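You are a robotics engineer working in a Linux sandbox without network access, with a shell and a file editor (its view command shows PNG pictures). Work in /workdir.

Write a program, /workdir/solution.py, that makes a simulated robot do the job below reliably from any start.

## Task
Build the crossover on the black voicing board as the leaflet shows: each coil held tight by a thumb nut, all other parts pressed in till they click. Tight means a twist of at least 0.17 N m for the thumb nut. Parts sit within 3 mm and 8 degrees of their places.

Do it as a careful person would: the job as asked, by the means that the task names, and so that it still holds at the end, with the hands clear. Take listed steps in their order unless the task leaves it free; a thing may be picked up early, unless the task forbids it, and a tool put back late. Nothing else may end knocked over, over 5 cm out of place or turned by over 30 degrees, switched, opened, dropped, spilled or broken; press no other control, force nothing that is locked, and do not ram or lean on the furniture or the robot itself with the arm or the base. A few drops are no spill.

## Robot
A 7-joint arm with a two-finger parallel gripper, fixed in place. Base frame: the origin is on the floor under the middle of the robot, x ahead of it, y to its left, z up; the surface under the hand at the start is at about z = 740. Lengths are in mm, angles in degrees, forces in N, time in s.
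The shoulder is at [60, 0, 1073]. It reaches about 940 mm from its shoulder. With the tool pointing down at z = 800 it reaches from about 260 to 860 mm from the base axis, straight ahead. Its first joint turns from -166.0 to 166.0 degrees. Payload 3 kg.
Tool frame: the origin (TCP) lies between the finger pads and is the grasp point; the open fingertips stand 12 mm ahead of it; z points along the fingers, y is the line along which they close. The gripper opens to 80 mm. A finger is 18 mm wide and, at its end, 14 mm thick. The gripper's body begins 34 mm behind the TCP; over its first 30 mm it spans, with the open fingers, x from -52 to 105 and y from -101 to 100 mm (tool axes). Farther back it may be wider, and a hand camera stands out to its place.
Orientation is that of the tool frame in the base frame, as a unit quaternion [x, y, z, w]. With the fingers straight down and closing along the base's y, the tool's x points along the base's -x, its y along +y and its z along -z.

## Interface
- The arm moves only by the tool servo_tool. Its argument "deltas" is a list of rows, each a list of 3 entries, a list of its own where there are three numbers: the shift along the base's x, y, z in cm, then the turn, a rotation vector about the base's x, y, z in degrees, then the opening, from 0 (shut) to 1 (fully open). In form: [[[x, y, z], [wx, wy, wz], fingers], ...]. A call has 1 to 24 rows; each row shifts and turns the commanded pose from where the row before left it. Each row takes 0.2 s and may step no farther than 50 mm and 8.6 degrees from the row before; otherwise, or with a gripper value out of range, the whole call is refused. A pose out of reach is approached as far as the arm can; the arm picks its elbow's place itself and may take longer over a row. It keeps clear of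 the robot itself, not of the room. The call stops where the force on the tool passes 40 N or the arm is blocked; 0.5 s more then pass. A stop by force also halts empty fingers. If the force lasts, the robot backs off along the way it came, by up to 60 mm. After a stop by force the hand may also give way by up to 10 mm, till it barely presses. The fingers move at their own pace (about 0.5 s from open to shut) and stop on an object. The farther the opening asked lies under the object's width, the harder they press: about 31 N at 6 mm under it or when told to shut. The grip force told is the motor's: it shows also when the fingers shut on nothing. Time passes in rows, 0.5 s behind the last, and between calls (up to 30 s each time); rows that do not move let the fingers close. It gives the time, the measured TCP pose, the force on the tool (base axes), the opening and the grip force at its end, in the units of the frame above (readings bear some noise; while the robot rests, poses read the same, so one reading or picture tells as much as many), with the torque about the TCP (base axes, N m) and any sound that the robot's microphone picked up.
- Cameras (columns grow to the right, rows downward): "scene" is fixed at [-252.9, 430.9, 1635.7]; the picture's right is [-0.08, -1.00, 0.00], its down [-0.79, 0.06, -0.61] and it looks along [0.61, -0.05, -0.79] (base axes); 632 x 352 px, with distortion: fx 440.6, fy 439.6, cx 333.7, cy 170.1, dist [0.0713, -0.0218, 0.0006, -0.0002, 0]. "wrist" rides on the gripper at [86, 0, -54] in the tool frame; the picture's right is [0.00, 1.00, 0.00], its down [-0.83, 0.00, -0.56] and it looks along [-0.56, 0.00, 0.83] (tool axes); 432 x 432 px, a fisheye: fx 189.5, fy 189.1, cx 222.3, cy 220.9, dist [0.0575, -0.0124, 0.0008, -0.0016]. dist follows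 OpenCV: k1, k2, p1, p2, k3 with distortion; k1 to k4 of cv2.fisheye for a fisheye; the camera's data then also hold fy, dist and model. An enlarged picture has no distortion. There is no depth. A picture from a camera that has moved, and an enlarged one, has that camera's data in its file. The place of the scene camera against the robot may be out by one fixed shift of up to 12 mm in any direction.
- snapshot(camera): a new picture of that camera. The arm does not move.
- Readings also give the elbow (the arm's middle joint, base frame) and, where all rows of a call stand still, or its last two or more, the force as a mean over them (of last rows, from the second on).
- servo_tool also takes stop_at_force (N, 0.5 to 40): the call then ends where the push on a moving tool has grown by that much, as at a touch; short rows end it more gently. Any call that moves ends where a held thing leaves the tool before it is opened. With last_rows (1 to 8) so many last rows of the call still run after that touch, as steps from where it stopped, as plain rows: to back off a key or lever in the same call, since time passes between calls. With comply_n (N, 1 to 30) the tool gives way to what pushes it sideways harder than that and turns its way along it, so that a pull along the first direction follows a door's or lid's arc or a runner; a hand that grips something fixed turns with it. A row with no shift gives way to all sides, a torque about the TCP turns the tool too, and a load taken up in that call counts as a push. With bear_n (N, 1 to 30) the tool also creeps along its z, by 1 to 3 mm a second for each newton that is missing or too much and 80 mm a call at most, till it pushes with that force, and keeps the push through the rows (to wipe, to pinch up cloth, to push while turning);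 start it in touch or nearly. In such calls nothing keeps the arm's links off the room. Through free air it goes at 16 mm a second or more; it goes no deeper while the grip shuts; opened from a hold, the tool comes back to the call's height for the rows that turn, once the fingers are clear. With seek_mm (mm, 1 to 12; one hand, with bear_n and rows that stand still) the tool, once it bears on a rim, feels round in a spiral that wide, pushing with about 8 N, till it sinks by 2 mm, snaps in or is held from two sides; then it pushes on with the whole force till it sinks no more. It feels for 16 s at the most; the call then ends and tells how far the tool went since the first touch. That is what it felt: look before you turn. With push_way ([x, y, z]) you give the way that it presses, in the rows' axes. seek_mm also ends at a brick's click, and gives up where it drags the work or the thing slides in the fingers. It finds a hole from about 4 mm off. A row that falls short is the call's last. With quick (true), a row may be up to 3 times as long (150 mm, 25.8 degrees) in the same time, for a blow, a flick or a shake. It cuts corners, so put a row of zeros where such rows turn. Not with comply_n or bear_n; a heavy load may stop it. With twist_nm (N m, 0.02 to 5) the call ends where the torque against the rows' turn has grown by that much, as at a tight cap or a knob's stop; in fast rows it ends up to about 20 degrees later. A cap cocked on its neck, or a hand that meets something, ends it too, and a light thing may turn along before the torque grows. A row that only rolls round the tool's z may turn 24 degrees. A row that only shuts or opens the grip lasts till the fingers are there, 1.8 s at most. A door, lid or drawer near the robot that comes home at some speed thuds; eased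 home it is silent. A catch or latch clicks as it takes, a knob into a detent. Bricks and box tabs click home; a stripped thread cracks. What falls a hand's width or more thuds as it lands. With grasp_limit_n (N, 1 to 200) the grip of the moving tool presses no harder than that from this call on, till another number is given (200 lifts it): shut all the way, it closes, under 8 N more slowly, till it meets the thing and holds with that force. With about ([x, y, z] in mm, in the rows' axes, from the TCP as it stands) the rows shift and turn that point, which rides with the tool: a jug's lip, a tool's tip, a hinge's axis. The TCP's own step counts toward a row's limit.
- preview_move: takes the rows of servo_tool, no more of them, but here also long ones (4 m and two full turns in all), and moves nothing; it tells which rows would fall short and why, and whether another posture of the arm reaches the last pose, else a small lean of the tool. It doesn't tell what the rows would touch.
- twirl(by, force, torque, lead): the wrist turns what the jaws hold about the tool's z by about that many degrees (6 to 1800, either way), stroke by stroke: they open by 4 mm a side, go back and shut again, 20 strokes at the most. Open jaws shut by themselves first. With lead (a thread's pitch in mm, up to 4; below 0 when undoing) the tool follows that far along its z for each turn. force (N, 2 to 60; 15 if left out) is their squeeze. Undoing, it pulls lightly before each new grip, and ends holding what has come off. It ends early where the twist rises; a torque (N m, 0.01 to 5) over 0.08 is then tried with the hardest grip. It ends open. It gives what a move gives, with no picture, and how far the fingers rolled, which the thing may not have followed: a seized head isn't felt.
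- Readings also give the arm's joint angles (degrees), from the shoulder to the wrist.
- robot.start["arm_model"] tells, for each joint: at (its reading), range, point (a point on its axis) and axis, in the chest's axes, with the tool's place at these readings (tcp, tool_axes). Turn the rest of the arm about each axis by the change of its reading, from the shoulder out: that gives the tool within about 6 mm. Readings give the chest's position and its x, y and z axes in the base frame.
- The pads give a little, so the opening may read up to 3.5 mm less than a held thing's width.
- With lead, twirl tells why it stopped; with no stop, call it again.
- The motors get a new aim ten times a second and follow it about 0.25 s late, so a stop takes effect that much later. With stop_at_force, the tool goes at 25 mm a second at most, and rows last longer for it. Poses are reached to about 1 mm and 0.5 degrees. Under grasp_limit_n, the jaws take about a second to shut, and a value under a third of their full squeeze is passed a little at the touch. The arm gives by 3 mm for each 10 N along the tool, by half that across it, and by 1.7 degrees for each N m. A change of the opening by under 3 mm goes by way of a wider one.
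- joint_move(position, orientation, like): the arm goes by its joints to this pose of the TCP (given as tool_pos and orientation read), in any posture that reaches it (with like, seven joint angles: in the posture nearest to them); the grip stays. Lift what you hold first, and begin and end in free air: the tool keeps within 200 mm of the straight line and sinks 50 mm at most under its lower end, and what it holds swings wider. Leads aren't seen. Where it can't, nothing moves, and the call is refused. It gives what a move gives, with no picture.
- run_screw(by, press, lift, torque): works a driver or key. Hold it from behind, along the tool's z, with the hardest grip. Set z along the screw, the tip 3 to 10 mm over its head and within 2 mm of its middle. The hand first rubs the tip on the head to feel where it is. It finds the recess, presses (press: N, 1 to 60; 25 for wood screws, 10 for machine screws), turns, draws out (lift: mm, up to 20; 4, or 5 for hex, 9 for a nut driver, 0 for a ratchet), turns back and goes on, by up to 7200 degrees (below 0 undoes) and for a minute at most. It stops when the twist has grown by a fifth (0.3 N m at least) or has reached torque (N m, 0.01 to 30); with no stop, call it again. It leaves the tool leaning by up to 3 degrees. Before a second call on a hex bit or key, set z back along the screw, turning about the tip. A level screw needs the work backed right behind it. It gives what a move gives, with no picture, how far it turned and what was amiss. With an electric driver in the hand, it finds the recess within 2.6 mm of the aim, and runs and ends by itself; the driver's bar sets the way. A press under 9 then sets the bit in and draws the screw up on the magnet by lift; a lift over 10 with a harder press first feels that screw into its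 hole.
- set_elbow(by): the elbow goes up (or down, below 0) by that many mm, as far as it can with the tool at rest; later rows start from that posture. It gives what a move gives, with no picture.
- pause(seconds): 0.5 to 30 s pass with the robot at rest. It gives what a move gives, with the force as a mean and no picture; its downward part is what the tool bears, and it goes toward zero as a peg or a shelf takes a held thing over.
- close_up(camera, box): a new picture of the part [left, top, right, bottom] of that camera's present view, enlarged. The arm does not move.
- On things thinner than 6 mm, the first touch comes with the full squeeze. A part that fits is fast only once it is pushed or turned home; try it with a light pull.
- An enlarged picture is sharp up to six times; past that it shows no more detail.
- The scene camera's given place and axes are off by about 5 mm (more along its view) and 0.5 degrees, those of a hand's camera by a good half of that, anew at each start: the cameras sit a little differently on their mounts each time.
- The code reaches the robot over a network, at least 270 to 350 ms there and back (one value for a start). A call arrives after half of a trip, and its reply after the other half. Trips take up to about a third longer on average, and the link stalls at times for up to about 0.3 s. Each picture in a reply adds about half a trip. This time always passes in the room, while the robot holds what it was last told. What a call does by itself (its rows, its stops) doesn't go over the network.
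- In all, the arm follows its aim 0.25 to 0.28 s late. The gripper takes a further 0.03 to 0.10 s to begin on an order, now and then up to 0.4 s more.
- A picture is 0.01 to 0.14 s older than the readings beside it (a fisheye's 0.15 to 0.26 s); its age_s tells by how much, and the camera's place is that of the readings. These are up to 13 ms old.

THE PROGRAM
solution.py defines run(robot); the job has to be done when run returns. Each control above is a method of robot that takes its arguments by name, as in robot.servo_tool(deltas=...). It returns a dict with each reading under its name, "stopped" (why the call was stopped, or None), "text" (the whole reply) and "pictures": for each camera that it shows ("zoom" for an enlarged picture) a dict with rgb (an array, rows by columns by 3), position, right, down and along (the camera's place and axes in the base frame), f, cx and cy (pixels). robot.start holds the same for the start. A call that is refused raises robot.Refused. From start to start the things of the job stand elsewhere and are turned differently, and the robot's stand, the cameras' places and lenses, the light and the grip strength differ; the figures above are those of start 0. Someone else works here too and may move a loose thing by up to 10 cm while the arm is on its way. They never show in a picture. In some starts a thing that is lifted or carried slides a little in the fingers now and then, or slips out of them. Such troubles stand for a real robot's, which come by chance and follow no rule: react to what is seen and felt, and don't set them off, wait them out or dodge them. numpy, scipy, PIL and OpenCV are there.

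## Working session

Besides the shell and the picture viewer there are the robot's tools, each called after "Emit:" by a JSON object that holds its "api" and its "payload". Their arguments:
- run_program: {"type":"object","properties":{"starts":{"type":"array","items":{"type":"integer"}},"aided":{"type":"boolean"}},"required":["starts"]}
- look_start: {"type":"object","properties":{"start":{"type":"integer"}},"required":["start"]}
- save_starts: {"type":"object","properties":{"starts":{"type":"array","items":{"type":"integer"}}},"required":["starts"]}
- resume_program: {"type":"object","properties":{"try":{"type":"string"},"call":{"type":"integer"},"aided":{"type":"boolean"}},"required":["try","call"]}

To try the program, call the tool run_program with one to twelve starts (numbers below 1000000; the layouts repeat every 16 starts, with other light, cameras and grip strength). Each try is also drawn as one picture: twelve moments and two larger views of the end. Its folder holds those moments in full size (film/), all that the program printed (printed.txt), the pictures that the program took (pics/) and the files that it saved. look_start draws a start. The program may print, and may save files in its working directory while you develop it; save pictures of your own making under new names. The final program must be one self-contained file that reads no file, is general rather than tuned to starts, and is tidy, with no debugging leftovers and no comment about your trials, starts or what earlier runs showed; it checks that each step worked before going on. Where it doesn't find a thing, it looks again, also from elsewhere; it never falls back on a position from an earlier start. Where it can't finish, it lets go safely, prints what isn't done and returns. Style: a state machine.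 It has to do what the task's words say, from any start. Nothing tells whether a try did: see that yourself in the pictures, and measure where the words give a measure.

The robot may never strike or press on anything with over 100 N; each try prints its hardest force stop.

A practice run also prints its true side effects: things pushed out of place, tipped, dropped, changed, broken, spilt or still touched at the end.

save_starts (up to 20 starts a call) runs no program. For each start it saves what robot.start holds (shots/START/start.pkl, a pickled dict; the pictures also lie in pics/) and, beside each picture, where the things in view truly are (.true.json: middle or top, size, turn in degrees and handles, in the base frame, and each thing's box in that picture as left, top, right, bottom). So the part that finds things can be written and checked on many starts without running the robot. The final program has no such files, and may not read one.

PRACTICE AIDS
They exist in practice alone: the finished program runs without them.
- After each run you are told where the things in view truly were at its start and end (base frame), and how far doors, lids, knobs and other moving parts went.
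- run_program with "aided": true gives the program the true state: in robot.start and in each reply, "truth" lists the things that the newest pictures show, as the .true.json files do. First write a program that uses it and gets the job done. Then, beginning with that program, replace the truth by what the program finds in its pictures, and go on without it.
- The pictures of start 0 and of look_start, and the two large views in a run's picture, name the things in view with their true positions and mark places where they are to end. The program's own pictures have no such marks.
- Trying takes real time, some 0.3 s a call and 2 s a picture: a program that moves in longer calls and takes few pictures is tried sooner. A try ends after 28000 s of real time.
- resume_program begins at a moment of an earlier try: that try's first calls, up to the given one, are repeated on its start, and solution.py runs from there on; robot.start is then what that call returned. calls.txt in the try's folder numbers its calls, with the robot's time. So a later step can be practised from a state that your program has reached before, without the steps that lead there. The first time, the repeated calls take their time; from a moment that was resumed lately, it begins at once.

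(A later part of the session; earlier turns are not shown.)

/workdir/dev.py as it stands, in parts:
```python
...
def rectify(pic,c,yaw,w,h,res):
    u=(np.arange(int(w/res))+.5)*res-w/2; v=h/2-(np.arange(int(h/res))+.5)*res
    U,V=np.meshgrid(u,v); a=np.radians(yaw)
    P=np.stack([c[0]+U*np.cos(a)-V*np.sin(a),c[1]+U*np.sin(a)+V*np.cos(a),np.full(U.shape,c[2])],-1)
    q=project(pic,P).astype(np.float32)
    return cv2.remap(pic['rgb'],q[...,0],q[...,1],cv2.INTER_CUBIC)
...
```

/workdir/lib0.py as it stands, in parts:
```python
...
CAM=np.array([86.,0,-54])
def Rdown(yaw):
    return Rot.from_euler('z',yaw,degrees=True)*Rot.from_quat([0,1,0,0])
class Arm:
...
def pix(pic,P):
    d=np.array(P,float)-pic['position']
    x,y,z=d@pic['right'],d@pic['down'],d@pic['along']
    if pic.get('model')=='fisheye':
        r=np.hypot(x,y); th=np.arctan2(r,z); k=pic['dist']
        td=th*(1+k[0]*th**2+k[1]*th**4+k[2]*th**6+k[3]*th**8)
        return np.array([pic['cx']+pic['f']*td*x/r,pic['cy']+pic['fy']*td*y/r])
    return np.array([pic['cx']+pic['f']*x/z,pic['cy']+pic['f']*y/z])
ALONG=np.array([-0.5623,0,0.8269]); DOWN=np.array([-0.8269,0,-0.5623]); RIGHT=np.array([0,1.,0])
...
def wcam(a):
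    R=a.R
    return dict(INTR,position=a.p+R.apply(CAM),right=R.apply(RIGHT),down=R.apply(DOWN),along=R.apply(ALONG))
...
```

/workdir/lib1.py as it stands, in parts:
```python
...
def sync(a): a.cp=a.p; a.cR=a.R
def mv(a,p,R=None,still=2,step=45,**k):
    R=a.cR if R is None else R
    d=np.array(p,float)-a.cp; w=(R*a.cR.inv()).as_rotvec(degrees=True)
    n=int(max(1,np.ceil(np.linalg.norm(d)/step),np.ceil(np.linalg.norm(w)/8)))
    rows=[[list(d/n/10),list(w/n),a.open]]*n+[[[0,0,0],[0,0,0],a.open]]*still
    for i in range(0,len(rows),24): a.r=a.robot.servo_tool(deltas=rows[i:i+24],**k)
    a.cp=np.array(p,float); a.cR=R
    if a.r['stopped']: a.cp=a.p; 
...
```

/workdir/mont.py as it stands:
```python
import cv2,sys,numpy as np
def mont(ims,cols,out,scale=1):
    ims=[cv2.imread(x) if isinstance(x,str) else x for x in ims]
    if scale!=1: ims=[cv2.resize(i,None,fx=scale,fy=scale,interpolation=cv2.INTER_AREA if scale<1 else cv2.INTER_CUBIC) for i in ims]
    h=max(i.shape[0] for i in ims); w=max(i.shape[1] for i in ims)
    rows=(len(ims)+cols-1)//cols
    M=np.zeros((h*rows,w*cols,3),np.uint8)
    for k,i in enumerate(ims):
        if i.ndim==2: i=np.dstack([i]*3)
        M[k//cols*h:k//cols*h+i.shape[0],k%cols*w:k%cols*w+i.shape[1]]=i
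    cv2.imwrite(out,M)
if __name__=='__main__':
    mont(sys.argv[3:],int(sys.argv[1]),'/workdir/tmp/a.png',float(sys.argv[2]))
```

```bash
cd /workdir; d=$(ls -d runs/* | tail -1); cat $d/log.txt; python3 mont.py 5 0.6 $d/pics/*zoom.png
```

```text
 corr 5.7 [ 1.2 -1.5  0.5] [ 0.02 -0.11 -0.05] F [0.0, 0.0, -1.4] T [-0.02, 0.04, 0.01] w 34.2 0.2 {'mean force': [0.52, 0.22, -0.77]}
grip [-0.4  1.1  2. ] [-0.09, 0.05, 0.07] [0.01, 0.01, 0.0] 13.1  
 corr 19.5 [-1.97  1.34 -0.24] [-0.06  0.15 -0.17] F [0.0, 0.1, -0.2] T [0.01, -0.05, 0.0] w 13.1 31.3 {'mean force': [0.04, 0.54, -0.54]}
over [ 0.03 -0.36 13.76] [0.12, -0.06, -0.12] [0.02, 0.02, 0.0] 13.1  
touch [1.23 1.24 8.76] [0.7, 0.1, 0.8] [-0.01, 0.0, 0.01] 13.1  stopped in row 5: the force on the tool changed by as much a
push [1.03 1.44 7.76] [0.16, 0.29, 0.01] [0.02, -0.02, 0.04] 13.1  
push [1.03 1.34 6.06] [-0.08, 3.01, 0.93] [0.06, -0.02, -0.02] 13.1  
push [1.13 1.44 4.36] [-0.12, 2.78, 0.96] [0.04, 0.03, 0.05] 13.1  
push [1.03 1.74 2.06] [0.17, 2.99, -0.06] [-0.01, 0.01, 0.02] 13.1 snap 
push [1.13 1.74 2.06] [-0.04, 2.16, 4.77] [-0.08, 0.07, 0.0] 13.1  
push [1.13 1.74 2.06] [-1.0, 0.46, 9.79] [-0.11, 0.08, 0.01] 13.1  
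push [1.13 1.74 2.06] [-1.32, -0.07, 12.1] [-0.1, 0.08, 0.0] 13.1  
push [1.13 1.74 1.96] [-2.03, -2.42, 17.21] [-0.13, 0.09, 0.05] 13.1  
push [1.13 1.74 1.96] [-2.95, -4.52, 25.15] [-0.11, 0.11, -0.02] 13.1  
[([623.0, 78.0, 752.0], -47.0, 0, [740.0, 764.0]), ([451.0, 222.0, 752.0], 121.0, 0, [740.0, 764.0]), ([229.0, 443.0, 770.0], -45.0, 0, [758.0, 782.0])]
 corr 46.0 [ 1.6 -0.7  2. ] [-0.04 -0.11 -0.03] F [0.9, -0.5, -0.5] T [-0.04, -0.01, 0.0] w 40.2 0.0 {'mean force': [0.11, 0.19, 0.0]}
grip [-1.5  0.4  0.1] [-0.21, -0.18, 0.73] [0.0, 0.02, 0.04] 19.8  
 corr 58.0 [-3.36 -1.94 -3.04] [-0.04 -0.11 -0.17] F [0.1, 0.2, -0.7] T [0.0, -0.03, 0.03] w 19.8 31.0 {'mean force': [0.36, 0.28, -0.5]}
over [ 0.44  0.46 12.56] [0.04, 0.24, -0.28] [0.03, 0.01, 0.01] 19.8  
touch [1.74 1.46 6.66] [-0.7, -0.5, 0.1] [0.02, 0.02, -0.01] 19.8  stopped in row 6: the force on the tool changed by as much a
push [1.74 1.36 6.66] [-0.51, -0.49, 2.63] [-0.03, 0.01, 0.01] 19.8  
push [1.84 1.56 6.66] [-1.23, -2.14, 7.45] [-0.08, 0.02, -0.02] 19.8  
push [2.04 1.76 6.56] [-2.19, -4.29, 14.97] [-0.11, 0.08, 0.03] 19.8  
push [2.34 2.16 6.76] [-2.64, -4.07, 17.32] [-0.16, 0.06, -0.01] 19.8  
push [2.54 2.46 6.66] [-3.28, -3.67, 21.77] [-0.1, 0.09, 0.02] 19.8  
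push [2.84 2.96 6.56] [-1.99, -5.08, 26.34] [-0.11, 0.07, -0.02] 19.8  
[([279.0, 416.0, 768.0], -46.0, 90, [758.0, 778.0])]
 corr 80.5 [ 0.4 -1.2 -1.2] [-0.04  0.11  0.03] F [0.3, -0.1, -0.1] T [0.0, 0.03, 0.04] w 39.9 0.1 {'mean force': [0.2, 0.16, -0.45]}
 corr 82.0 [0.5 0.1 1.1] [-0.04  0.11  0.03] F [0.6, 0.1, 0.2] T [0.01, 0.0, 0.02] w 39.9 0.1 {'mean force': [0.1, -0.16, -0.06]}
 corr 83.5 [0.5 0.1 1.1] [-0.04  0.11  0.03] F [0.2, -0.4, -0.8] T [-0.01, 0.02, 0.02] w 39.9 0.0 {'mean force': [0.15, 0.08, -0.32]}
grip [-0.2  1.2  0.1] [-0.21, -0.45, 0.06] [0.02, -0.01, 0.0] 24.4  
 corr 94.5 [-3.96  0.72 -2.64] [-0.04  0.11 -0.11] F [-0.6, 0.2, 0.1] T [-0.01, 0.02, 0.01] w 24.4 31.0 {'mean force': [0.35, 0.52, -0.66]}
 corr 95.9 [ 1.94  0.62 -0.54] [-0.04  0.11 -0.11] F [-0.1, -0.8, -0.4] T [-0.01, -0.02, 0.02] w 24.4 31.5 {'mean force': [-0.12, -0.16, -0.29]}
 corr 97.4 [0.84 0.62 0.76] [-0.04  0.11 -0.11] F [0.4, -0.7, 0.3] T [0.01, 0.01, 0.02] w 24.4 31.3 {'mean force': [-0.38, 0.12, -0.06]}
over [ 0.84 -0.38 12.56] [-0.16, 0.07, -0.45] [0.01, 0.01, 0.03] 24.4  
touch [1.34 0.12 6.06] [0.1, 0.0, 1.1] [-0.02, 0.03, 0.0] 24.4  stopped in row 6: the force on the tool changed by as much a
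push [ 1.34 -0.08  5.86] [-0.59, 1.39, 3.98] [0.04, 0.01, 0.0] 24.4  
push [1.14 0.12 5.36] [-1.92, 0.84, 7.9] [0.0, 0.05, 0.0] 24.4  
push [0.84 0.52 4.56] [-3.12, 0.22, 9.48] [0.03, 0.12, 0.0] 24.4  
push [0.84 0.72 2.96] [-2.85, 0.43, 9.26] [-0.01, 0.12, 0.0] 24.4  
push [0.64 0.52 0.36] [-3.75, 0.89, 7.71] [0.01, 0.11, -0.06] 24.4 snap 
push [ 0.64  0.52 -0.14] [-2.75, 0.15, 10.42] [0.02, 0.08, -0.01] 24.4  
push [ 0.74  0.52 -0.14] [-4.61, -1.29, 17.35] [-0.07, 0.19, 0.01] 24.4  
push [ 0.74  0.52 -0.14] [-5.32, -2.33, 20.03] [-0.07, 0.13, 0.0] 24.4  
push [ 1.04  0.72 -0.34] [-6.85, -3.51, 24.82] [-0.07, 0.15, -0.04] 24.4  
push [ 1.14  0.72 -0.34] [-8.16, -2.46, 28.42] [-0.05, 0.16, -0.06] 24.4  
[([491.0, 339.0, 782.0], -45.0, 1, [759.0, 804.0])]
 corr 125.2 [-2.1 -0.1  2.9] [-0.21 -0.09  0.03] F [0.1, -0.1, -0.7] T [-0.01, -0.01, 0.0] w 70.6 0.0 {'mean force': [0.15, 0.07, -0.4]}
 corr 126.7 [ 0.6  0.2 -1.1] [-0.21 -0.09  0.03] F [0.2, -0.7, -0.6] T [0.01, 0.01, 0.0] w 70.6 0.0 {'mean force': [0.05, 0.1, 0.21]}
 corr 128.2 [ 0.5  0.3 -1.1] [-0.21 -0.09  0.03] F [0.0, -0.1, -0.4] T [-0.02, -0.03, -0.01] w 70.6 0.0 {'mean force': [0.13, -0.13, -0.21]}
grip [ 0.2 -1.1 -0.9] [-0.23, 0.04, 0.07] [0.02, -0.01, 0.0] 45.3  
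 corr 140.1 [-0.35 -1.85 -0.84] [ 0.    0.   -0.11] F [0.0, -0.5, -1.1] T [0.0, 0.0, 0.01] w 45.2 31.2 {'mean force': [-0.19, 0.25, -1.1]}
 corr 141.6 [-0.45  0.15  0.96] [ 0.    0.   -0.11] F [-0.2, 0.2, -0.1] T [0.02, -0.01, 0.0] w 45.2 31.1 {'mean force': [-0.02, 0.29, -1.01]}
 corr 143.1 [ 0.25  0.65 -0.24] [ 0.    0.   -0.11] F [-1.0, -0.5, -1.3] T [0.03, -0.01, 0.02] w 45.2 30.6 {'mean force': [0.2, -0.15, -0.93]}
over [ 0.25  0.65 39.36] [0.3, 0.05, -1.35] [0.01, -0.02, 0.0] 45.2  
touch [ 0.35  0.35 32.66] [-1.1, -1.7, 3.5] [-0.07, 0.02, 0.03] 45.2  stopped in row 5: the force on the tool changed by as much a
push [ 0.45  0.25 32.66] [-2.84, -1.15, 2.6] [0.0, 0.07, -0.01] 45.2  
push [ 0.55  0.15 32.56] [-4.24, -1.58, 4.89] [-0.05, 0.08, 0.01] 45.2  
push [ 0.55 -0.35 26.56] [-3.29, -2.09, 3.27] [-0.03, 0.03, -0.03] 45.2  
push [ 0.55 -0.25 26.06] [-3.43, -1.65, -0.12] [0.01, 0.03, -0.02] 45.2  
push [ 0.45 -0.45 24.46] [-3.21, -0.49, -0.51] [0.01, 0.0, 0.03] 45.2  
push [ 0.65 -0.45 21.96] [-1.2, -0.1, -1.01] [0.0, -0.01, 0.0] 45.2  
push [ 0.55 -0.45 21.06] [-3.79, -1.31, 3.23] [-0.04, 0.03, -0.01] 45.2  
push [ 0.55 -0.45 21.06] [-4.82, -2.92, 7.71] [-0.08, 0.01, 0.0] 45.2  
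push [ 0.55 -0.45 21.06] [-3.14, -2.98, 8.7] [-0.08, 0.06, 0.04] 45.2  
[([386.0, 442.0, 791.0], 54.0, 0, [780.0, 802.0])]
 corr 169.1 [-0.3  1.7 -1.2] [0.   0.   0.18] F [-0.5, 0.5, -0.2] T [-0.06, 0.01, -0.01] w 44.3 0.1 {'mean force': [-0.04, 0.33, -0.42]}
 corr 170.6 [ 0.7 -0.5 -0.2] [0.   0.   0.18] F [0.1, 0.1, -0.1] T [-0.01, 0.04, 0.01] w 44.3 0.1 {'mean force': [-0.11, -0.5, -0.14]}
 corr 172.1 [ 0.6 -0.3  0.9] [0.   0.   0.18] F [0.0, -0.1, 0.3] T [0.02, -0.02, -0.03] w 44.3 0.2 {'mean force': [0.07, -0.11, -0.08]}
grip [ 0.3 -1.7 -0.3] [-0.13, 0.06, 0.21] [-0.03, -0.05, 0.0] 23.8  
 corr 183.7 [ 1.95 -4.15  0.66] [0.   0.   0.04] F [0.1, 0.6, 0.0] T [-0.01, -0.02, 0.01] w 23.8 31.1 {'mean force': [-0.1, 0.2, -0.13]}
 corr 185.2 [ 0.15  1.15 -0.44] [0.   0.   0.04] F [-0.4, 0.0, -0.5] T [0.02, -0.02, -0.04] w 23.9 30.7 {'mean force': [-0.4, 0.48, -0.49]}
 corr 186.7 [-0.85  0.95  0.56] [0.   0.   0.04] F [0.1, -0.3, 0.2] T [0.0, -0.01, 0.03] w 23.9 30.6 {'mean force': [-0.04, -0.32, -0.34]}
over [-0.85 -0.05 18.56] [0.25, -0.14, 0.04] [0.01, -0.02, -0.01] 23.9  
touch [-1.45  1.35 11.36] [-0.4, -0.4, 0.5] [0.01, 0.02, 0.0] 23.9  stopped in row 5: the force on the tool changed by as much a
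push [-0.75  1.15 11.26] [-1.63, 0.72, 3.7] [0.04, 0.01, 0.0] 23.9  
push [-0.65  1.05 11.26] [-2.05, -0.45, 8.49] [-0.05, 0.01, -0.01] 23.9  
time_s: 214.6
tool_pos: [385.5, 440.8, 802.7]
orientation: [0.738, -0.674, 0.004, 0.002]
contact_force: [-0.6, 0.3, -0.3]
mean force: [-0.96, 0.04, 0.35]
ft_torque: [0.01, 0.0, 0.0]
gripper_width: 5.5
grasp_force: 16.3
joint angles: [42.6, 27.4, 10.2, 126.5, -11.2, 27.2, -33.6]
elbow: [210.1, 155.9, 1319.0]

twirl [-0.05 -1.25  7.76] [-0.96, 0.04, 0.35] [0.01, 0.0, 0.0] 5.5  the grip shut on nothing
[([421.0, 429.0, 765.0], 83.0, 180, [758.0, 772.0]), ([117.0, 363.0, 747.0], 30.0, 0, [740.0, 754.0]), ([101.0, 516.0, 747.0], 5.0, 0, [740.0, 754.0])]
time_s: 245.9
tool_pos: [385.3, 441.6, 800.7]
orientation: [-0.581, 0.814, -0.003, -0.002]
contact_force: [0.2, 0.6, -0.1]
mean force: [0.16, -0.04, -0.19]
ft_torque: [0.01, 0.03, -0.02]
gripper_width: 12.1
grasp_force: 0.1
joint angles: [47.5, 27.4, 5.6, 126.4, -6.1, 26.8, -13.0]
elbow: [201.0, 164.2, 1316.0]

twirl [-0.25 -0.45  5.76] [0.16, -0.04, -0.19] [0.01, 0.03, -0.02] 12.1  the twist at the wrist rose to the torque asked for
[([421.0, 429.0, 765.0], 83.0, 180, [758.0, 772.0]), ([117.0, 363.0, 747.0], 30.0, 0, [740.0, 754.0]), ([101.0, 516.0, 747.0], 5.0, 0, [740.0, 754.0])]
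time_s: 273.3
tool_pos: [385.6, 441.9, 801.9]
orientation: [0.018, 1.0, -0.007, -0.003]
contact_force: [0.8, -0.8, 0.3]
ft_torque: [0.0, -0.04, 0.02]
gripper_width: 5.5
grasp_force: 31.3
joint angles: [57.7, 27.3, -3.8, 126.0, 3.3, 27.6, 53.5]
elbow: [177.6, 181.0, 1315.6]

twirl [ 0.05 -0.15  6.96] [0.8, -0.8, 0.3] [0.0, -0.04, 0.02] 5.5  the force on the tool passed its limit at 40 N (the readings
[([421.0, 429.0, 765.0], 83.0, 180, [758.0, 772.0]), ([117.0, 363.0, 747.0], 30.0, 0, [740.0, 754.0]), ([101.0, 516.0, 747.0], 5.0, 0, [740.0, 754.0])]
time_s: 312.3
tool_pos: [385.8, 442.5, 801.1]
orientation: [-0.487, 0.873, -0.003, -0.005]
contact_force: [0.5, -0.2, 0.2]
mean force: [-0.04, 0.03, 0.04]
ft_torque: [0.02, 0.03, -0.01]
gripper_width: 12.1
grasp_force: 0.1
joint angles: [48.2, 27.5, 5.1, 126.1, -5.2, 27.4, -1.0]
elbow: [200.3, 166.8, 1315.1]

twirl [0.25 0.45 6.16] [-0.04, 0.03, 0.04] [0.02, 0.03, -0.01] 12.1  it turns too hard, or the strokes slip, at about 0.23 N m
[([421.0, 429.0, 765.0], 83.0, 180, [758.0, 772.0]), ([117.0, 363.0, 747.0], 30.0, 0, [740.0, 754.0]), ([101.0, 516.0, 747.0], 5.0, 0, [740.0, 754.0])]
```

View /workdir/tmp/a.png

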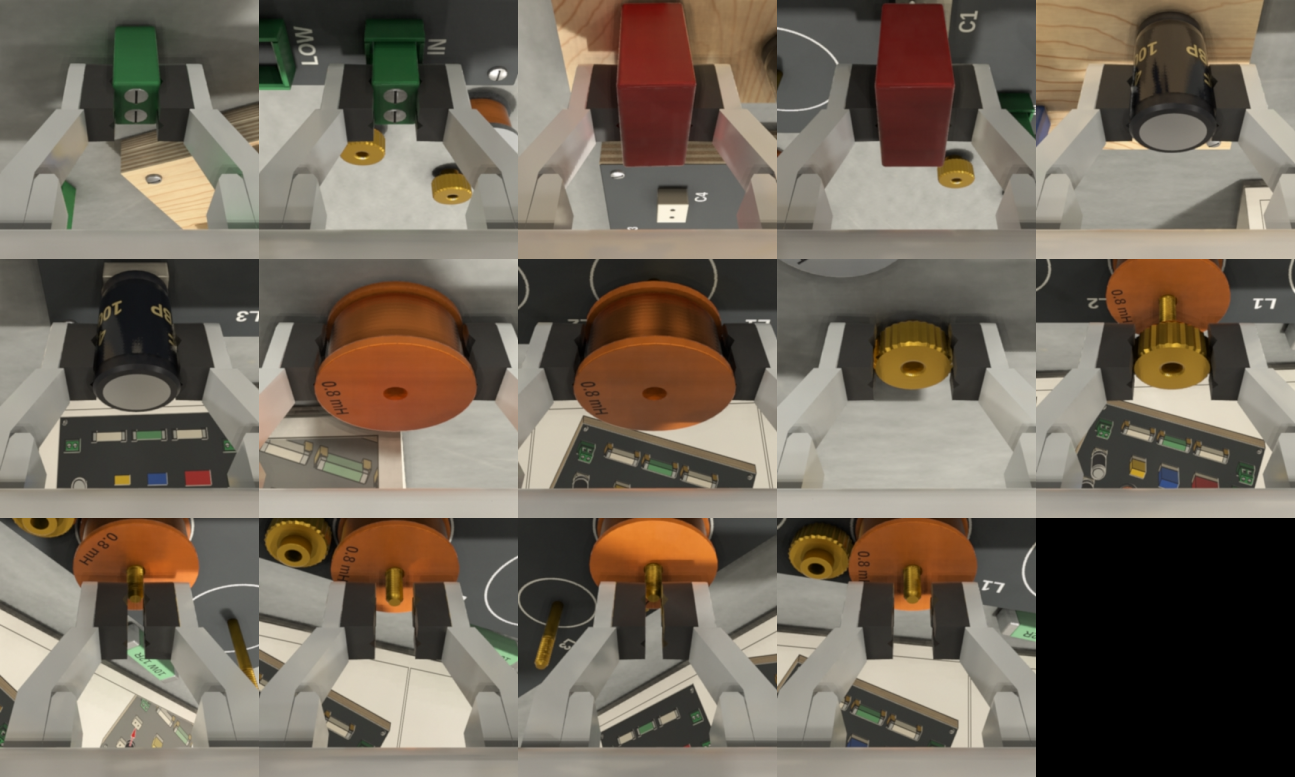

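```bash
cd /workdir; cat lib0.py lib1.py > solution.py; cat >> solution.py <<'E'
def run(robot):
    sys.stdout=open('log.txt','w',buffering=1)
    a=Arm(robot); sync(a); rng=np.random.default_rng(0)
    def e(tag): print('   ',tag,a.p-a.cp,(a.R*a.cR.inv()).as_rotvec(degrees=True),np.array(a.r['chest position'])-[0,0,1073],end='\n')
    for i in range(7):
        p=np.array([rng.uniform(250,500),rng.uniform(150,350),850]); R=Rdown(rng.uniform(0,140))
        print(p)
        mv(a,p,R,still=0); e('arrive')
        a.r=robot.pause(seconds=2); e('pause')
        mv(a,p-[0,0,20],step=[10,5,2][i%3],still=0); e('down20')
        mv(a,p-[0,0,30],step=2,still=0,stop_at_force=4); e('down30')
        mv(a,p-[0,0,33],step=1,still=0); e('down33')
        a.r=robot.pause(seconds=2); e('pause')
E
```

```text
(no output)
```

Emit:
{"api": "run_program", "payload": {"starts": [0], "aided": true}}

```text
start 0: the program ran to its end; ended at 96 s after 42 calls; force stops 0; side effects: none; picture: runs/010_start0/film.png
truly, at the start (base frame, mm): cream coil middle [199.0, 693.0, 753.0], turned -158.0 degrees; orange coil middle [273.0, 619.0, 751.0], turned 54.0 degrees; grey coil middle [147.0, 461.0, 749.0], turned 80.0 degrees; white resistor middle [200.0, 312.0, 746.0], turned -156.0 degrees; green resistor middle [363.0, 559.0, 746.0], turned -51.0 degrees; white resistor middle [411.0, 119.0, 746.0], turned 105.0 degrees; terminal block middle [623.0, 78.0, 752.0], turned -47.0 degrees; terminal block middle [451.0, 222.0, 752.0], turned 121.0 degrees; terminal block middle [498.0, 83.0, 752.0], turned -162.0 degrees; thumb nut middle [177.0, 517.0, 747.0], turned 141.0 degrees; thumb nut middle [117.0, 363.0, 747.0], turned 30.0 degrees; thumb nut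 middle [101.0, 516.0, 747.0], turned 5.0 degrees; red capacitor middle [585.0, 263.0, 767.0], turned -45.0 degrees; blue capacitor middle [635.0, 214.0, 764.0], turned -45.0 degrees; yellow capacitor middle [596.0, 177.0, 762.0], turned -45.0 degrees; round capacitor middle [547.0, 227.0, 770.0], turned -45.0 degrees
truly, at the end (base frame, mm): cream coil middle [199.0, 693.0, 753.0], turned -158.0 degrees; orange coil middle [273.0, 619.0, 751.0], turned 54.0 degrees; grey coil middle [147.0, 461.0, 749.0], turned 80.0 degrees; white resistor middle [200.0, 312.0, 746.0], turned -156.0 degrees; green resistor middle [363.0, 559.0, 746.0], turned -51.0 degrees; white resistor middle [411.0, 119.0, 746.0], turned 105.0 degrees; terminal block middle [623.0, 78.0, 752.0], turned -47.0 degrees; terminal block middle [451.0, 222.0, 752.0], turned 121.0 degrees; thumb nut middle [177.0, 517.0, 747.0], turned 141.0 degrees; thumb nut middle [117.0, 363.0, 747.0], turned 30.0 degrees; thumb nut middle [101.0, 516.0, 747.0], turned 5.0 degrees; red capacitor middle [585.0, 263.0, 767.0], turned -45.0 degrees; blue capacitor middle [635.0, 214.0, 764.0], turned -45.0 degrees; yellow capacitor middle [596.0, 177.0, 762.0], turned -45.0 degrees; round capacitor middle [547.0, 227.0, 770.0], turned -45.0 degrees; round capacitor middle [528.0, 166.0, 768.0], turned 8.0 degrees
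```

```bash
cd /workdir; d=$(ls -d runs/* | tail -1); cat $d/log.txt
```

```text
[409.24 203.96 850.  ]
    arrive [ 1.26 -1.36  1.9 ] [-0.01  0.23 -0.01] [0.  0.1 0.1]
    pause [ 1.06 -1.36  1.8 ] [ 0.    0.   -0.01] [0.  0.1 0.1]
    down20 [-0.04 -0.96  1.5 ] [ 0.    0.   -0.01] [0.  0.1 0.1]
    down30 [ 0.26 -0.76  0.1 ] [ 0.    0.   -0.01] [0.  0.1 0.1]
    down33 [ 0.46 -0.76  0.8 ] [ 0.    0.   -0.01] [0.  0.1 0.1]
    pause [ 0.46 -0.76  0.8 ] [ 0.    0.   -0.01] [0.  0.1 0.1]
[254.13 312.65 850.  ]
    arrive [0.57 0.85 0.6 ] [-0.1   0.05  0.42] [0.1 0.2 0.1]
    pause [0.87 0.65 0.5 ] [-0.1   0.05  0.11] [0.  0.1 0.1]
    down20 [0.97 0.45 0.3 ] [-0.1   0.05  0.11] [0.  0.1 0.1]
    down30 [-0.63 -0.75  0.8 ] [-0.1   0.05  0.11] [0.  0.1 0.1]
    down33 [-0.53 -1.05  0.4 ] [-0.1   0.05  0.11] [0.  0.1 0.1]
    pause [-0.53 -1.05  0.5 ] [-0.1   0.05  0.11] [0.  0.1 0.1]
[401.66 295.9  850.  ]
    arrive [-1.06 -1.5  -0.3 ] [ 0.02  0.16 -0.08] [0.1 0.1 0.1]
    pause [-1.46 -1.3  -0.2 ] [0.09 0.07 0.08] [0.  0.1 0.1]
    down20 [-0.56 -0.1  -0.1 ] [0.09 0.07 0.08] [0.  0.1 0.1]
    down30 [ 0.64 -0.2  -1.  ] [0.09 0.07 0.08] [0.  0.1 0.1]
    down33 [-0.26 -0.1   1.1 ] [0.09 0.07 0.08] [0.  0.1 0.1]
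    pause [-0.26 -0.1   1.2 ] [0.09 0.07 0.08] [0.  0.1 0.1]
[483.77 313.17 850.  ]
    arrive [ 1.83 -2.37 -0.4 ] [ 0.11  0.11 -0.04] [0.1 0.1 0.1]
    pause [ 1.43 -2.37 -0.3 ] [0.11 0.11 0.07] [0.  0.1 0.1]
    down20 [ 0.33 -1.07 -0.3 ] [0.11 0.11 0.07] [0.  0.1 0.1]
    down30 [-0.57  0.43  1.2 ] [0.11 0.11 0.07] [0.  0.1 0.1]
    down33 [ 0.33 -0.77  1.7 ] [0.11 0.11 0.07] [0.  0.1 0.1]
    pause [ 0.33 -0.77  0.9 ] [0.11 0.11 0.07] [0.  0.1 0.1]
[464.35 156.72 850.  ]
    arrive [-2.05 -0.92  1.6 ] [-0.14 -0.18  0.35] [0.  0.1 0.1]
    pause [-1.65 -0.72  1.3 ] [-0.14 -0.18  0.03] [0.  0.1 0.1]
    down20 [-0.75 -0.62  1.5 ] [-0.14 -0.18  0.19] [0.  0.1 0.1]
    down30 [-0.95 -1.42  1.4 ] [-0.14 -0.18  0.03] [0.  0.1 0.1]
    down33 [ 0.05 -1.22 -0.2 ] [-0.14 -0.18  0.03] [0.  0.1 0.1]
    pause [-0.05 -1.22  0.  ] [-0.14 -0.18  0.03] [0.  0.1 0.1]
[293.91 322.64 850.  ]
    arrive [0.09 2.26 1.5 ] [-0.2  -0.3  -0.09] [0.  0.1 0.1]
    pause [0.49 2.26 1.4 ] [-0.02 -0.16  0.23] [0.  0.1 0.1]
    down20 [0.09 1.06 0.2 ] [-0.02 -0.16  0.23] [0.  0.1 0.1]
    down30 [0.89 0.76 1.1 ] [-0.02 -0.16  0.23] [0.  0.1 0.1]
    down33 [0.89 0.46 1.6 ] [-0.02 -0.16  0.23] [0.  0.1 0.1]
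    pause [0.89 0.36 1.7 ] [-0.02 -0.16  0.23] [0.  0.1 0.1]
[324.93 234.54 850.  ]
    arrive [-0.73 -0.74 -0.9 ] [0.23 0.01 0.05] [0.1 0.1 0.1]
    pause [-0.73 -0.24 -0.8 ] [0.23 0.01 0.28] [0.  0.1 0.1]
    down20 [-0.23  0.86  0.2 ] [0.23 0.01 0.28] [0.  0.1 0.1]
    down30 [-1.53 -0.04  0.8 ] [ 0.23 -0.11  0.28] [0.  0.1 0.1]
    down33 [-0.13  0.36  0.5 ] [0.23 0.01 0.28] [0.  0.1 0.1]
    pause [-0.23  0.26  0.5 ] [0.23 0.01 0.28] [0.  0.1 0.1]
```

```bash
cd /workdir; cat > coarse.py <<'E'
from dev import *
import time
def template(res,yaw):
    n=int(420/res)|1; g=(np.arange(n)-n//2)*res; X,Y=np.meshgrid(g,-g); a=np.radians(yaw)
    U=X*np.cos(a)+Y*np.sin(a); V=-X*np.sin(a)+Y*np.cos(a)
    T=np.where((abs(U)<160)&(abs(V)<100),0.,0.5)
    for u,v,w,h in ((-75,-6,22,11),(-8,-6,17,9),(50,-6,14,8),(122,62,12,9),(122,2,12,9)): T[(abs(U-u)<w)&(abs(V-v)<h)]=1.2
    for u,r in ((-108,30),(-25,25),(45,20)): T[abs(np.hypot(U-u,V-60)-r)<res/2]=0.5
    T[(abs(U)<68)&(abs(V+91)<4)]=0.5
    T=cv2.GaussianBlur(T,(0,0),1)-cv2.GaussianBlur(T,(0,0),20/res)
    M=(abs(U)<172)&(abs(V)<112)
    return ((T-T[M].mean())*M).astype(np.float32),M.astype(np.float32)
def find(pic):
    res=4; c=[350,0,760]; W,H=1300,1900
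    im=np.log(rectify(pic,c,0,W,H,res).astype(np.float32).mean(2)+15)
    im=cv2.GaussianBlur(im,(0,0),1)-cv2.GaussianBlur(im,(0,0),20/res); im=np.clip(im,-.5,.5)
    out=[]
    for yaw in range(0,360,3):
        T,M=template(res,yaw)
        s=cv2.filter2D(im,-1,T)/np.sqrt(cv2.filter2D(im*im,-1,M)+5)/np.linalg.norm(T)
        y,x=np.unravel_index(s.argmax(),s.shape)
        out.append((s[y,x],c[0]+(x+.5)*res-W/2,c[1]+H/2-(y+.5)*res,(yaw+180)%360-180))
    b=max(out); second=max(o[0] for o in out if abs((o[3]-b[3]+180)%360-180)>20)
    return np.round(b,2),round(second,2)
if __name__=='__main__':
  np.set_printoptions(suppress=True)
  for s in range(16):
    d=pickle.load(open(f'shots/{s}/start.pkl','rb')); t=json.load(open(f'shots/{s}/pics/000_scene.true.json'))['things']
    t0=time.time()
    print(s,*find(d['pictures']['scene']),*find(d['pictures']['wrist']),t[0]['foot_top_z'][0],[x['yaw'] for x in t if 'red' in x['name']],round(time.time()-t0,1))
E
python3 coarse.py
```

```text
0 [  0.74 362.   396.   -45.  ] 0.43 [  0.76 366.   380.   -45.  ] 0.46 740.0 [-45.0] 10.3
1 [  0.63 446.   536.   -45.  ] 0.41 [  0.71 430.   524.   -45.  ] 0.41 740.0 [-45.0] 9.6
2 [  0.69 402.   344.   -45.  ] 0.39 [  0.41 402.   340.   -45.  ] 0.34 740.0 [-45.0] 7.9
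3 [  0.61 362.   472.   -45.  ] 0.39 [  0.78 358.   452.   -45.  ] 0.42 740.0 [-44.0] 7.4
4 [  0.66 514.   128.   -90.  ] 0.35 [  0.7 526.  108.  -90. ] 0.44 740.0 [-90.0] 7.3
5 [  0.7 590.  116.  -90. ] 0.38 [  0.46 570.   120.   -90.  ] 0.34 740.0 [-90.0] 7.0
6 [  0.62 294.   448.   -45.  ] 0.38 [  0.7 290.  448.  -45. ] 0.42 740.0 [-44.0] 7.0
7 [  0.61 578.    68.   -90.  ] 0.34 [  0.63 574.    64.   -90.  ] 0.4 740.0 [-90.0] 9.7
8 [  0.7 402.  488.  -45. ] 0.4 [  0.37 250.   -56.   -75.  ] 0.36 740.0 [-45.0] 9.7
9 [  0.71 302.   456.   -45.  ] 0.41 [   0.35  602.   -644.    -54.  ] 0.34 740.0 [-45.0] 10.1
10 [   0.65  330.   -348.   -135.  ] 0.42 [   0.55  350.   -324.   -135.  ] 0.35 740.0 [-135.0] 10.1
11 [  0.66 406.   568.   -45.  ] 0.38 [  0.72 398.   556.   -45.  ] 0.43 740.0 [-45.0] 10.2
12 [  0.71 326.   496.   -45.  ] 0.4 [  0.72 326.   480.   -45.  ] 0.43 740.0 [-45.0] 8.6
13 [   0.65  454.   -428.   -135.  ] 0.38 [   0.73  454.   -436.   -135.  ] 0.42 740.0 [-135.0] 6.8
14 [  0.63 318.   428.   -45.  ] 0.37 [  0.74 322.   412.   -45.  ] 0.43 740.0 [-45.0] 6.8
15 [  0.66 546.   180.   -90.  ] 0.4 [  0.75 522.   164.   -90.  ] 0.42 740.0 [-90.0] 6.7
```

```bash
cd /workdir; python3 -c "
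import json,numpy as np
from collections import defaultdict
B={0:(361,382,-45),1:(430,524,-45),2:(402,340,-45),3:(358,452,-45),4:(526,108,-90),5:(575,118,-90),6:(290,448,-45),7:(574,64,-90),8:(402,480,-45),9:(302,450,-45),10:(345,-330,-135),11:(398,556,-45),12:(326,480,-45),13:(454,-436,-135),14:(322,412,-45),15:(522,164,-90)}
A=defaultdict(list);rr=[]
for s,(x,y,a) in B.items():
    a=np.radians(a);R=np.array([[np.cos(a),np.sin(a)],[-np.sin(a),np.cos(a)]])
    for t in json.load(open(f'shots/{s}/pics/000_scene.true.json'))['things']:
        A[t['name']].append(R@(np.array(t['centre'][:2])-[x,y])); rr.append((np.hypot(t['centre'][0]-60,t['centre'][1]),s,t['name']))
for k,v in A.items(): v=np.array(v); print(k,v.min(0).round(),v.max(0).round())
rr.sort(); print(rr[:3],rr[-3:])
"
cat lib0.py lib1.py > solution.py; sed -n '3,24p' coarse.py | sed '/^if __name__/,$d' >> solution.py; sed -n '/^def project/,/^def loadpic/p' dev.py | sed '$d' >> solution.py; cat >> solution.py <<'E'
def run(robot):
    sys.stdout=open('log.txt','w',buffering=1)
    a=Arm(robot); sync(a); data=[]
    things=robot.start['truth']
    b,_=find(robot.start['pictures']['scene']); RB=Rot.from_euler('z',b[3],degrees=True); B=np.array([b[1],b[2],758.]); Y=b[3]+90
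    def shot(P,half,tag):
        c=pix(wcam(a),P)
        r=robot.close_up(camera='wrist',box=[float(c[0]-half),float(c[1]-half),float(c[0]+half),float(c[1]+half)])
        data.append(dict(tag=tag,pic=r['pictures']['zoom'],r={k:v for k,v in a.r.items() if k not in('pictures','truth')},truth=r.get('truth')))
        return r['truth']
    def look(P,yaw,tilt,dist):
        R=Rdown(yaw)*Rot.from_euler('y',tilt,degrees=True)
        mv(a,np.array(P,float)-R.apply(ALONG)*dist-R.apply(CAM),R)
    for yaw,tilt,dist in ((170,5,330),(90,0,300),(0,34,300),(0,0,300),(-80,15,300)):
        if yaw==170: look(B,Y+80,10,380)
        look(B,Y+yaw,tilt,dist)
        for u in (-70,70): shot(B+RB.apply([u,0,0]),65,'cal')
    rounds={}
    for u in (-340,-110,120,320):
        P=B+RB.apply([u,0,-18]); look(P,Y,25,400)
        for t in shot(P,108,'survey'):
            if 'round' in t['name']: rounds[tuple(t['centre'])]=t
    P=B+RB.apply([260,20,0]); look(P,Y,30,260)
    for t in shot(P,80,'tray'):
        if 'round' in t['name']: rounds[tuple(t['centre'])]=t
    print(b,rounds)
    rng=np.random.default_rng(int(b[1]))
    for t in [t for t in things if 'round' not in t['name']]+list(rounds.values())[-2:]:
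        P=np.array(t['centre']); az=np.degrees(np.arctan2(P[1],P[0]-60))
        yaw=np.clip(Y+rng.uniform(-70,70),az-90,az+90)
        look(P+rng.normal(0,2,3),yaw,0,190); shot(P,50,t)
    r=robot.snapshot(camera='scene')
    pickle.dump(dict(board=b,data=data,things=things,rounds=rounds,scene=r['pictures']['scene'],start=robot.start),open('data.pkl','wb'))
E
```

```text
cream coil [-417.    8.] [-296.  217.]
orange coil [-315.   16.] [-111.  204.]
grey coil [-409. -164.] [-207.   92.]
white resistor [-433. -194.] [384. 121.]
green resistor [-228. -209.] [312. 127.]
terminal block [ -83. -206.] [428. 180.]
thumb nut [-415. -197.] [-63. 105.]
red capacitor [233.  69.] [246.  81.]
blue capacitor [303.  68.] [316.  81.]
yellow capacitor [301.  15.] [314.  28.]
round capacitor [207. -40.] [359.  47.]
[(np.float64(249.81593223811808), 10, 'white resistor'), (np.float64(258.7856255668), 10, 'green resistor'), (np.float64(273.528791903156), 4, 'green resistor')] [(np.float64(848.0925657025889), 7, 'cream coil'), (np.float64(855.6780936777568), 8, 'cream coil'), (np.float64(857.6298735468582), 1, 'cream coil')]
```

Emit:
{"api": "run_program", "payload": {"starts": [16,17,18,19], "aided": true}}

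```text
start 16: the program ran to its end; ended at 104 s after 59 calls; force stops 0; side effects: none; picture: runs/011_start16/film.png
truly, at the start (base frame, mm): cream coil middle [199.0, 693.0, 753.0], turned -158.0 degrees; orange coil middle [273.0, 619.0, 751.0], turned 54.0 degrees; grey coil middle [147.0, 461.0, 749.0], turned 80.0 degrees; white resistor middle [200.0, 312.0, 746.0], turned -156.0 degrees; green resistor middle [363.0, 559.0, 746.0], turned -51.0 degrees; white resistor middle [411.0, 119.0, 746.0], turned 105.0 degrees; terminal block middle [623.0, 78.0, 752.0], turned -47.0 degrees; terminal block middle [451.0, 222.0, 752.0], turned 121.0 degrees; terminal block middle [498.0, 83.0, 752.0], turned -162.0 degrees; thumb nut middle [177.0, 517.0, 747.0], turned 141.0 degrees; thumb nut middle [117.0, 363.0, 747.0], turned 30.0 degrees; thumb nut middle [101.0, 516.0, 747.0], turned 5.0 degrees; red capacitor middle [585.0, 263.0, 767.0], turned -45.0 degrees; blue capacitor middle [635.0, 214.0, 764.0], turned -45.0 degrees; yellow capacitor middle [596.0, 177.0, 762.0], turned -45.0 degrees; round capacitor middle [547.0, 227.0, 770.0], turned -45.0 degrees
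truly, at the end (base frame, mm): cream coil middle [199.0, 693.0, 753.0], turned -158.0 degrees; orange coil middle [273.0, 619.0, 751.0], turned 54.0 degrees; grey coil middle [147.0, 461.0, 749.0], turned 80.0 degrees; white resistor middle [200.0, 312.0, 746.0], turned -156.0 degrees; green resistor middle [363.0, 559.0, 746.0], turned -51.0 degrees; white resistor middle [411.0, 119.0, 746.0], turned 105.0 degrees; terminal block middle [623.0, 78.0, 752.0], turned -47.0 degrees; terminal block middle [451.0, 222.0, 752.0], turned 121.0 degrees; terminal block middle [498.0, 83.0, 752.0], turned -162.0 degrees; thumb nut middle [177.0, 517.0, 747.0], turned 141.0 degrees; thumb nut middle [117.0, 363.0, 747.0], turned 30.0 degrees; thumb nut middle [101.0, 516.0, 747.0], turned 5.0 degrees; red capacitor middle [585.0, 263.0, 767.0], turned -45.0 degrees; blue capacitor middle [635.0, 214.0, 764.0], turned -45.0 degrees; yellow capacitor middle [596.0, 177.0, 762.0], turned -45.0 degrees; round capacitor middle [547.0, 227.0, 770.0], turned -45.0 degrees

start 17: the program ran to its end; ended at 102 s after 59 calls; force stops 0; side effects: none; picture: runs/011_start17/film.png
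truly, at the start (base frame, mm): cream coil middle [233.0, 840.0, 753.0], turned -56.0 degrees; orange coil middle [297.0, 693.0, 751.0], turned -71.0 degrees; grey coil middle [100.0, 647.0, 749.0], turned -31.0 degrees; white resistor middle [157.0, 776.0, 746.0], turned 165.0 degrees; green resistor middle [290.0, 421.0, 746.0], turned 85.0 degrees; white resistor middle [501.0, 319.0, 746.0], turned -153.0 degrees; terminal block middle [410.0, 358.0, 752.0], turned -171.0 degrees; terminal block middle [635.0, 151.0, 752.0], turned -112.0 degrees; terminal block middle [735.0, 437.0, 752.0], turned -168.0 degrees; thumb nut middle [221.0, 606.0, 747.0], turned -174.0 degrees; thumb nut middle [178.0, 500.0, 747.0], turned -14.0 degrees; thumb nut middle [168.0, 625.0, 747.0], turned -36.0 degrees; red capacitor middle [656.0, 404.0, 767.0], turned -45.0 degrees; blue capacitor middle [706.0, 355.0, 764.0], turned -45.0 degrees; yellow capacitor middle [667.0, 319.0, 762.0], turned -45.0 degrees; round capacitor middle [631.0, 272.0, 767.0], turned 155.0 degrees
truly, at the end (base frame, mm): orange coil middle [297.0, 693.0, 751.0], turned -71.0 degrees; grey coil middle [100.0, 647.0, 749.0], turned -31.0 degrees; white resistor middle [157.0, 776.0, 746.0], turned 165.0 degrees; green resistor middle [290.0, 421.0, 746.0], turned 85.0 degrees; white resistor middle [501.0, 319.0, 746.0], turned -153.0 degrees; terminal block middle [410.0, 358.0, 752.0], turned -171.0 degrees; terminal block middle [635.0, 151.0, 752.0], turned -112.0 degrees; terminal block middle [735.0, 437.0, 752.0], turned -168.0 degrees; thumb nut middle [221.0, 606.0, 747.0], turned -174.0 degrees; thumb nut middle [178.0, 500.0, 747.0], turned -14.0 degrees; thumb nut middle [168.0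, 625.0, 747.0], turned -36.0 degrees; red capacitor middle [656.0, 404.0, 767.0], turned -45.0 degrees; blue capacitor middle [706.0, 355.0, 764.0], turned -45.0 degrees; yellow capacitor middle [667.0, 319.0, 762.0], turned -45.0 degrees; round capacitor middle [631.0, 272.0, 767.0], turned 155.0 degrees; round capacitor middle [578.0, 330.0, 770.0], turned -45.0 degrees

start 18: the program ran to its end; ended at 106 s after 59 calls; force stops 0; side effects: none; picture: runs/011_start18/film.png
truly, at the start (base frame, mm): cream coil middle [285.0, 690.0, 753.0], turned -6.0 degrees; orange coil middle [406.0, 625.0, 751.0], turned 111.0 degrees; grey coil middle [152.0, 550.0, 749.0], turned 130.0 degrees; white resistor middle [239.0, 243.0, 746.0], turned -85.0 degrees; green resistor middle [319.0, 554.0, 746.0], turned 83.0 degrees; white resistor middle [192.0, 301.0, 746.0], turned -10.0 degrees; terminal block middle [526.0, 32.0, 752.0], turned 46.0 degrees; terminal block middle [407.0, 134.0, 752.0], turned 100.0 degrees; terminal block middle [474.0, 7.0, 752.0], turned 130.0 degrees; thumb nut middle [226.0, 567.0, 747.0], turned 127.0 degrees; thumb nut middle [181.0, 425.0, 747.0], turned -80.0 degrees; thumb nut middle [114.0, 639.0, 747.0], turned -131.0 degrees; red capacitor middle [621.0, 228.0, 767.0], turned -45.0 degrees; blue capacitor middle [670.0, 178.0, 764.0], turned -45.0 degrees; yellow capacitor middle [631.0, 142.0, 762.0], turned -45.0 degrees; round capacitor middle [581.0, 226.0, 767.0], turned 9.0 degrees
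truly, at the end (base frame, mm): cream coil middle [285.0, 690.0, 753.0], turned -6.0 degrees; orange coil middle [406.0, 625.0, 751.0], turned 111.0 degrees; grey coil middle [152.0, 550.0, 749.0], turned 130.0 degrees; white resistor middle [239.0, 243.0, 746.0], turned -85.0 degrees; green resistor middle [319.0, 554.0, 746.0], turned 83.0 degrees; white resistor middle [192.0, 301.0, 746.0], turned -10.0 degrees; terminal block middle [526.0, 32.0, 752.0], turned 46.0 degrees; terminal block middle [407.0, 134.0, 752.0], turned 100.0 degrees; terminal block middle [474.0, 7.0, 752.0], turned 130.0 degrees; thumb nut middle [226.0, 567.0, 747.0], turned 127.0 degrees; thumb nut middle [181.0, 425.0, 747.0], turned -80.0 degrees; thumb nut middle [114.0, 639.0, 747.0], turned -131.0 degrees; red capacitor middle [621.0, 228.0, 767.0], turned -45.0 degrees; blue capacitor middle [670.0, 178.0, 764.0], turned -45.0 degrees; yellow capacitor middle [631.0, 142.0, 762.0], turned -45.0 degrees; round capacitor middle [581.0, 226.0, 767.0], turned 9.0 degrees

start 19: the program ran to its end; ended at 101 s after 59 calls; force stops 0; side effects: none; picture: runs/011_start19/film.png
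truly, at the start (base frame, mm): cream coil middle [267.0, 806.0, 753.0], turned 125.0 degrees; orange coil middle [235.0, 672.0, 751.0], turned -43.0 degrees; grey coil middle [95.0, 718.0, 749.0], turned -14.0 degrees; white resistor middle [181.0, 565.0, 746.0], turned -173.0 degrees; green resistor middle [262.0, 322.0, 746.0], turned -168.0 degrees; white resistor middle [528.0, 79.0, 746.0], turned 19.0 degrees; terminal block middle [426.0, 184.0, 752.0], turned -40.0 degrees; terminal block middle [418.0, 244.0, 752.0], turned -4.0 degrees; terminal block middle [293.0, 269.0, 752.0], turned -87.0 degrees; thumb nut middle [125.0, 618.0, 747.0], turned 170.0 degrees; thumb nut middle [141.0, 419.0, 747.0], turned 9.0 degrees; thumb nut middle [96.0, 574.0, 747.0], turned -112.0 degrees; red capacitor middle [586.0, 334.0, 767.0], turned -44.0 degrees; blue capacitor middle [635.0, 284.0, 764.0], turned -45.0 degrees; yellow capacitor middle [596.0, 248.0, 762.0], turned -45.0 degrees; round capacitor middle [568.0, 305.0, 774.0], turned -36.0 degrees
truly, at the end (base frame, mm): cream coil middle [267.0, 806.0, 753.0], turned 125.0 degrees; orange coil middle [235.0, 672.0, 751.0], turned -43.0 degrees; grey coil middle [95.0, 718.0, 749.0], turned -14.0 degrees; white resistor middle [181.0, 565.0, 746.0], turned -173.0 degrees; green resistor middle [262.0, 322.0, 746.0], turned -168.0 degrees; white resistor middle [528.0, 79.0, 746.0], turned 19.0 degrees; terminal block middle [426.0, 184.0, 752.0], turned -40.0 degrees; terminal block middle [418.0, 244.0, 752.0], turned -4.0 degrees; terminal block middle [293.0, 269.0, 752.0], turned -87.0 degrees; thumb nut middle [125.0, 618.0, 747.0], turned 170.0 degrees; thumb nut middle [141.0, 419.0, 747.0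], turned 9.0 degrees; thumb nut middle [96.0, 574.0, 747.0], turned -112.0 degrees; red capacitor middle [586.0, 334.0, 767.0], turned -44.0 degrees; blue capacitor middle [635.0, 284.0, 764.0], turned -45.0 degrees; yellow capacitor middle [596.0, 248.0, 762.0], turned -45.0 degrees; round capacitor middle [568.0, 305.0, 774.0], turned -36.0 degrees
```

```bash
cd /workdir; for d in $(ls -d runs/* | tail -4); do cat $d/log.txt; done;  python3 -c "
from dev import *
ims=[]
for f in sorted(glob.glob('runs/*/data.pkl'))[-4:]:
    D=pickle.load(open(f,'rb'))
    ims+=[d['pic']['rgb'][::-1,::-1,::-1] for d in D['data'] if d['tag'] in('survey','tray')]
mont(ims,5,'tmp/a.png',0.65)"
```

```text
[  0.63 358.   388.   -45.  ] {(547.0, 227.0, 770.0): {'name': 'round capacitor', 'centre': [547.0, 227.0, 770.0], 'size': [25.0, 25.0, 45.0], 'yaw': -45.0, 'tilt': 0, 'foot_top_z': [748.0, 793.0]}}
[  0.52 438.   544.   -45.  ] {(631.0, 272.0, 767.0): {'name': 'round capacitor', 'centre': [631.0, 272.0, 767.0], 'size': [25.0, 25.0, 45.0], 'yaw': 155.0, 'tilt': 90, 'foot_top_z': [753.0, 782.0]}}
[  0.75 402.   344.   -45.  ] {(581.0, 226.0, 767.0): {'name': 'round capacitor', 'centre': [581.0, 226.0, 767.0], 'size': [25.0, 25.0, 45.0], 'yaw': 9.0, 'tilt': 90, 'foot_top_z': [753.0, 782.0]}}
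[  0.66 374.   448.   -45.  ] {(568.0, 305.0, 774.0): {'name': 'round capacitor', 'centre': [568.0, 305.0, 774.0], 'size': [25.0, 25.0, 45.0], 'yaw': -36.0, 'tilt': 42, 'foot_top_z': [749.0, 800.0]}}
```

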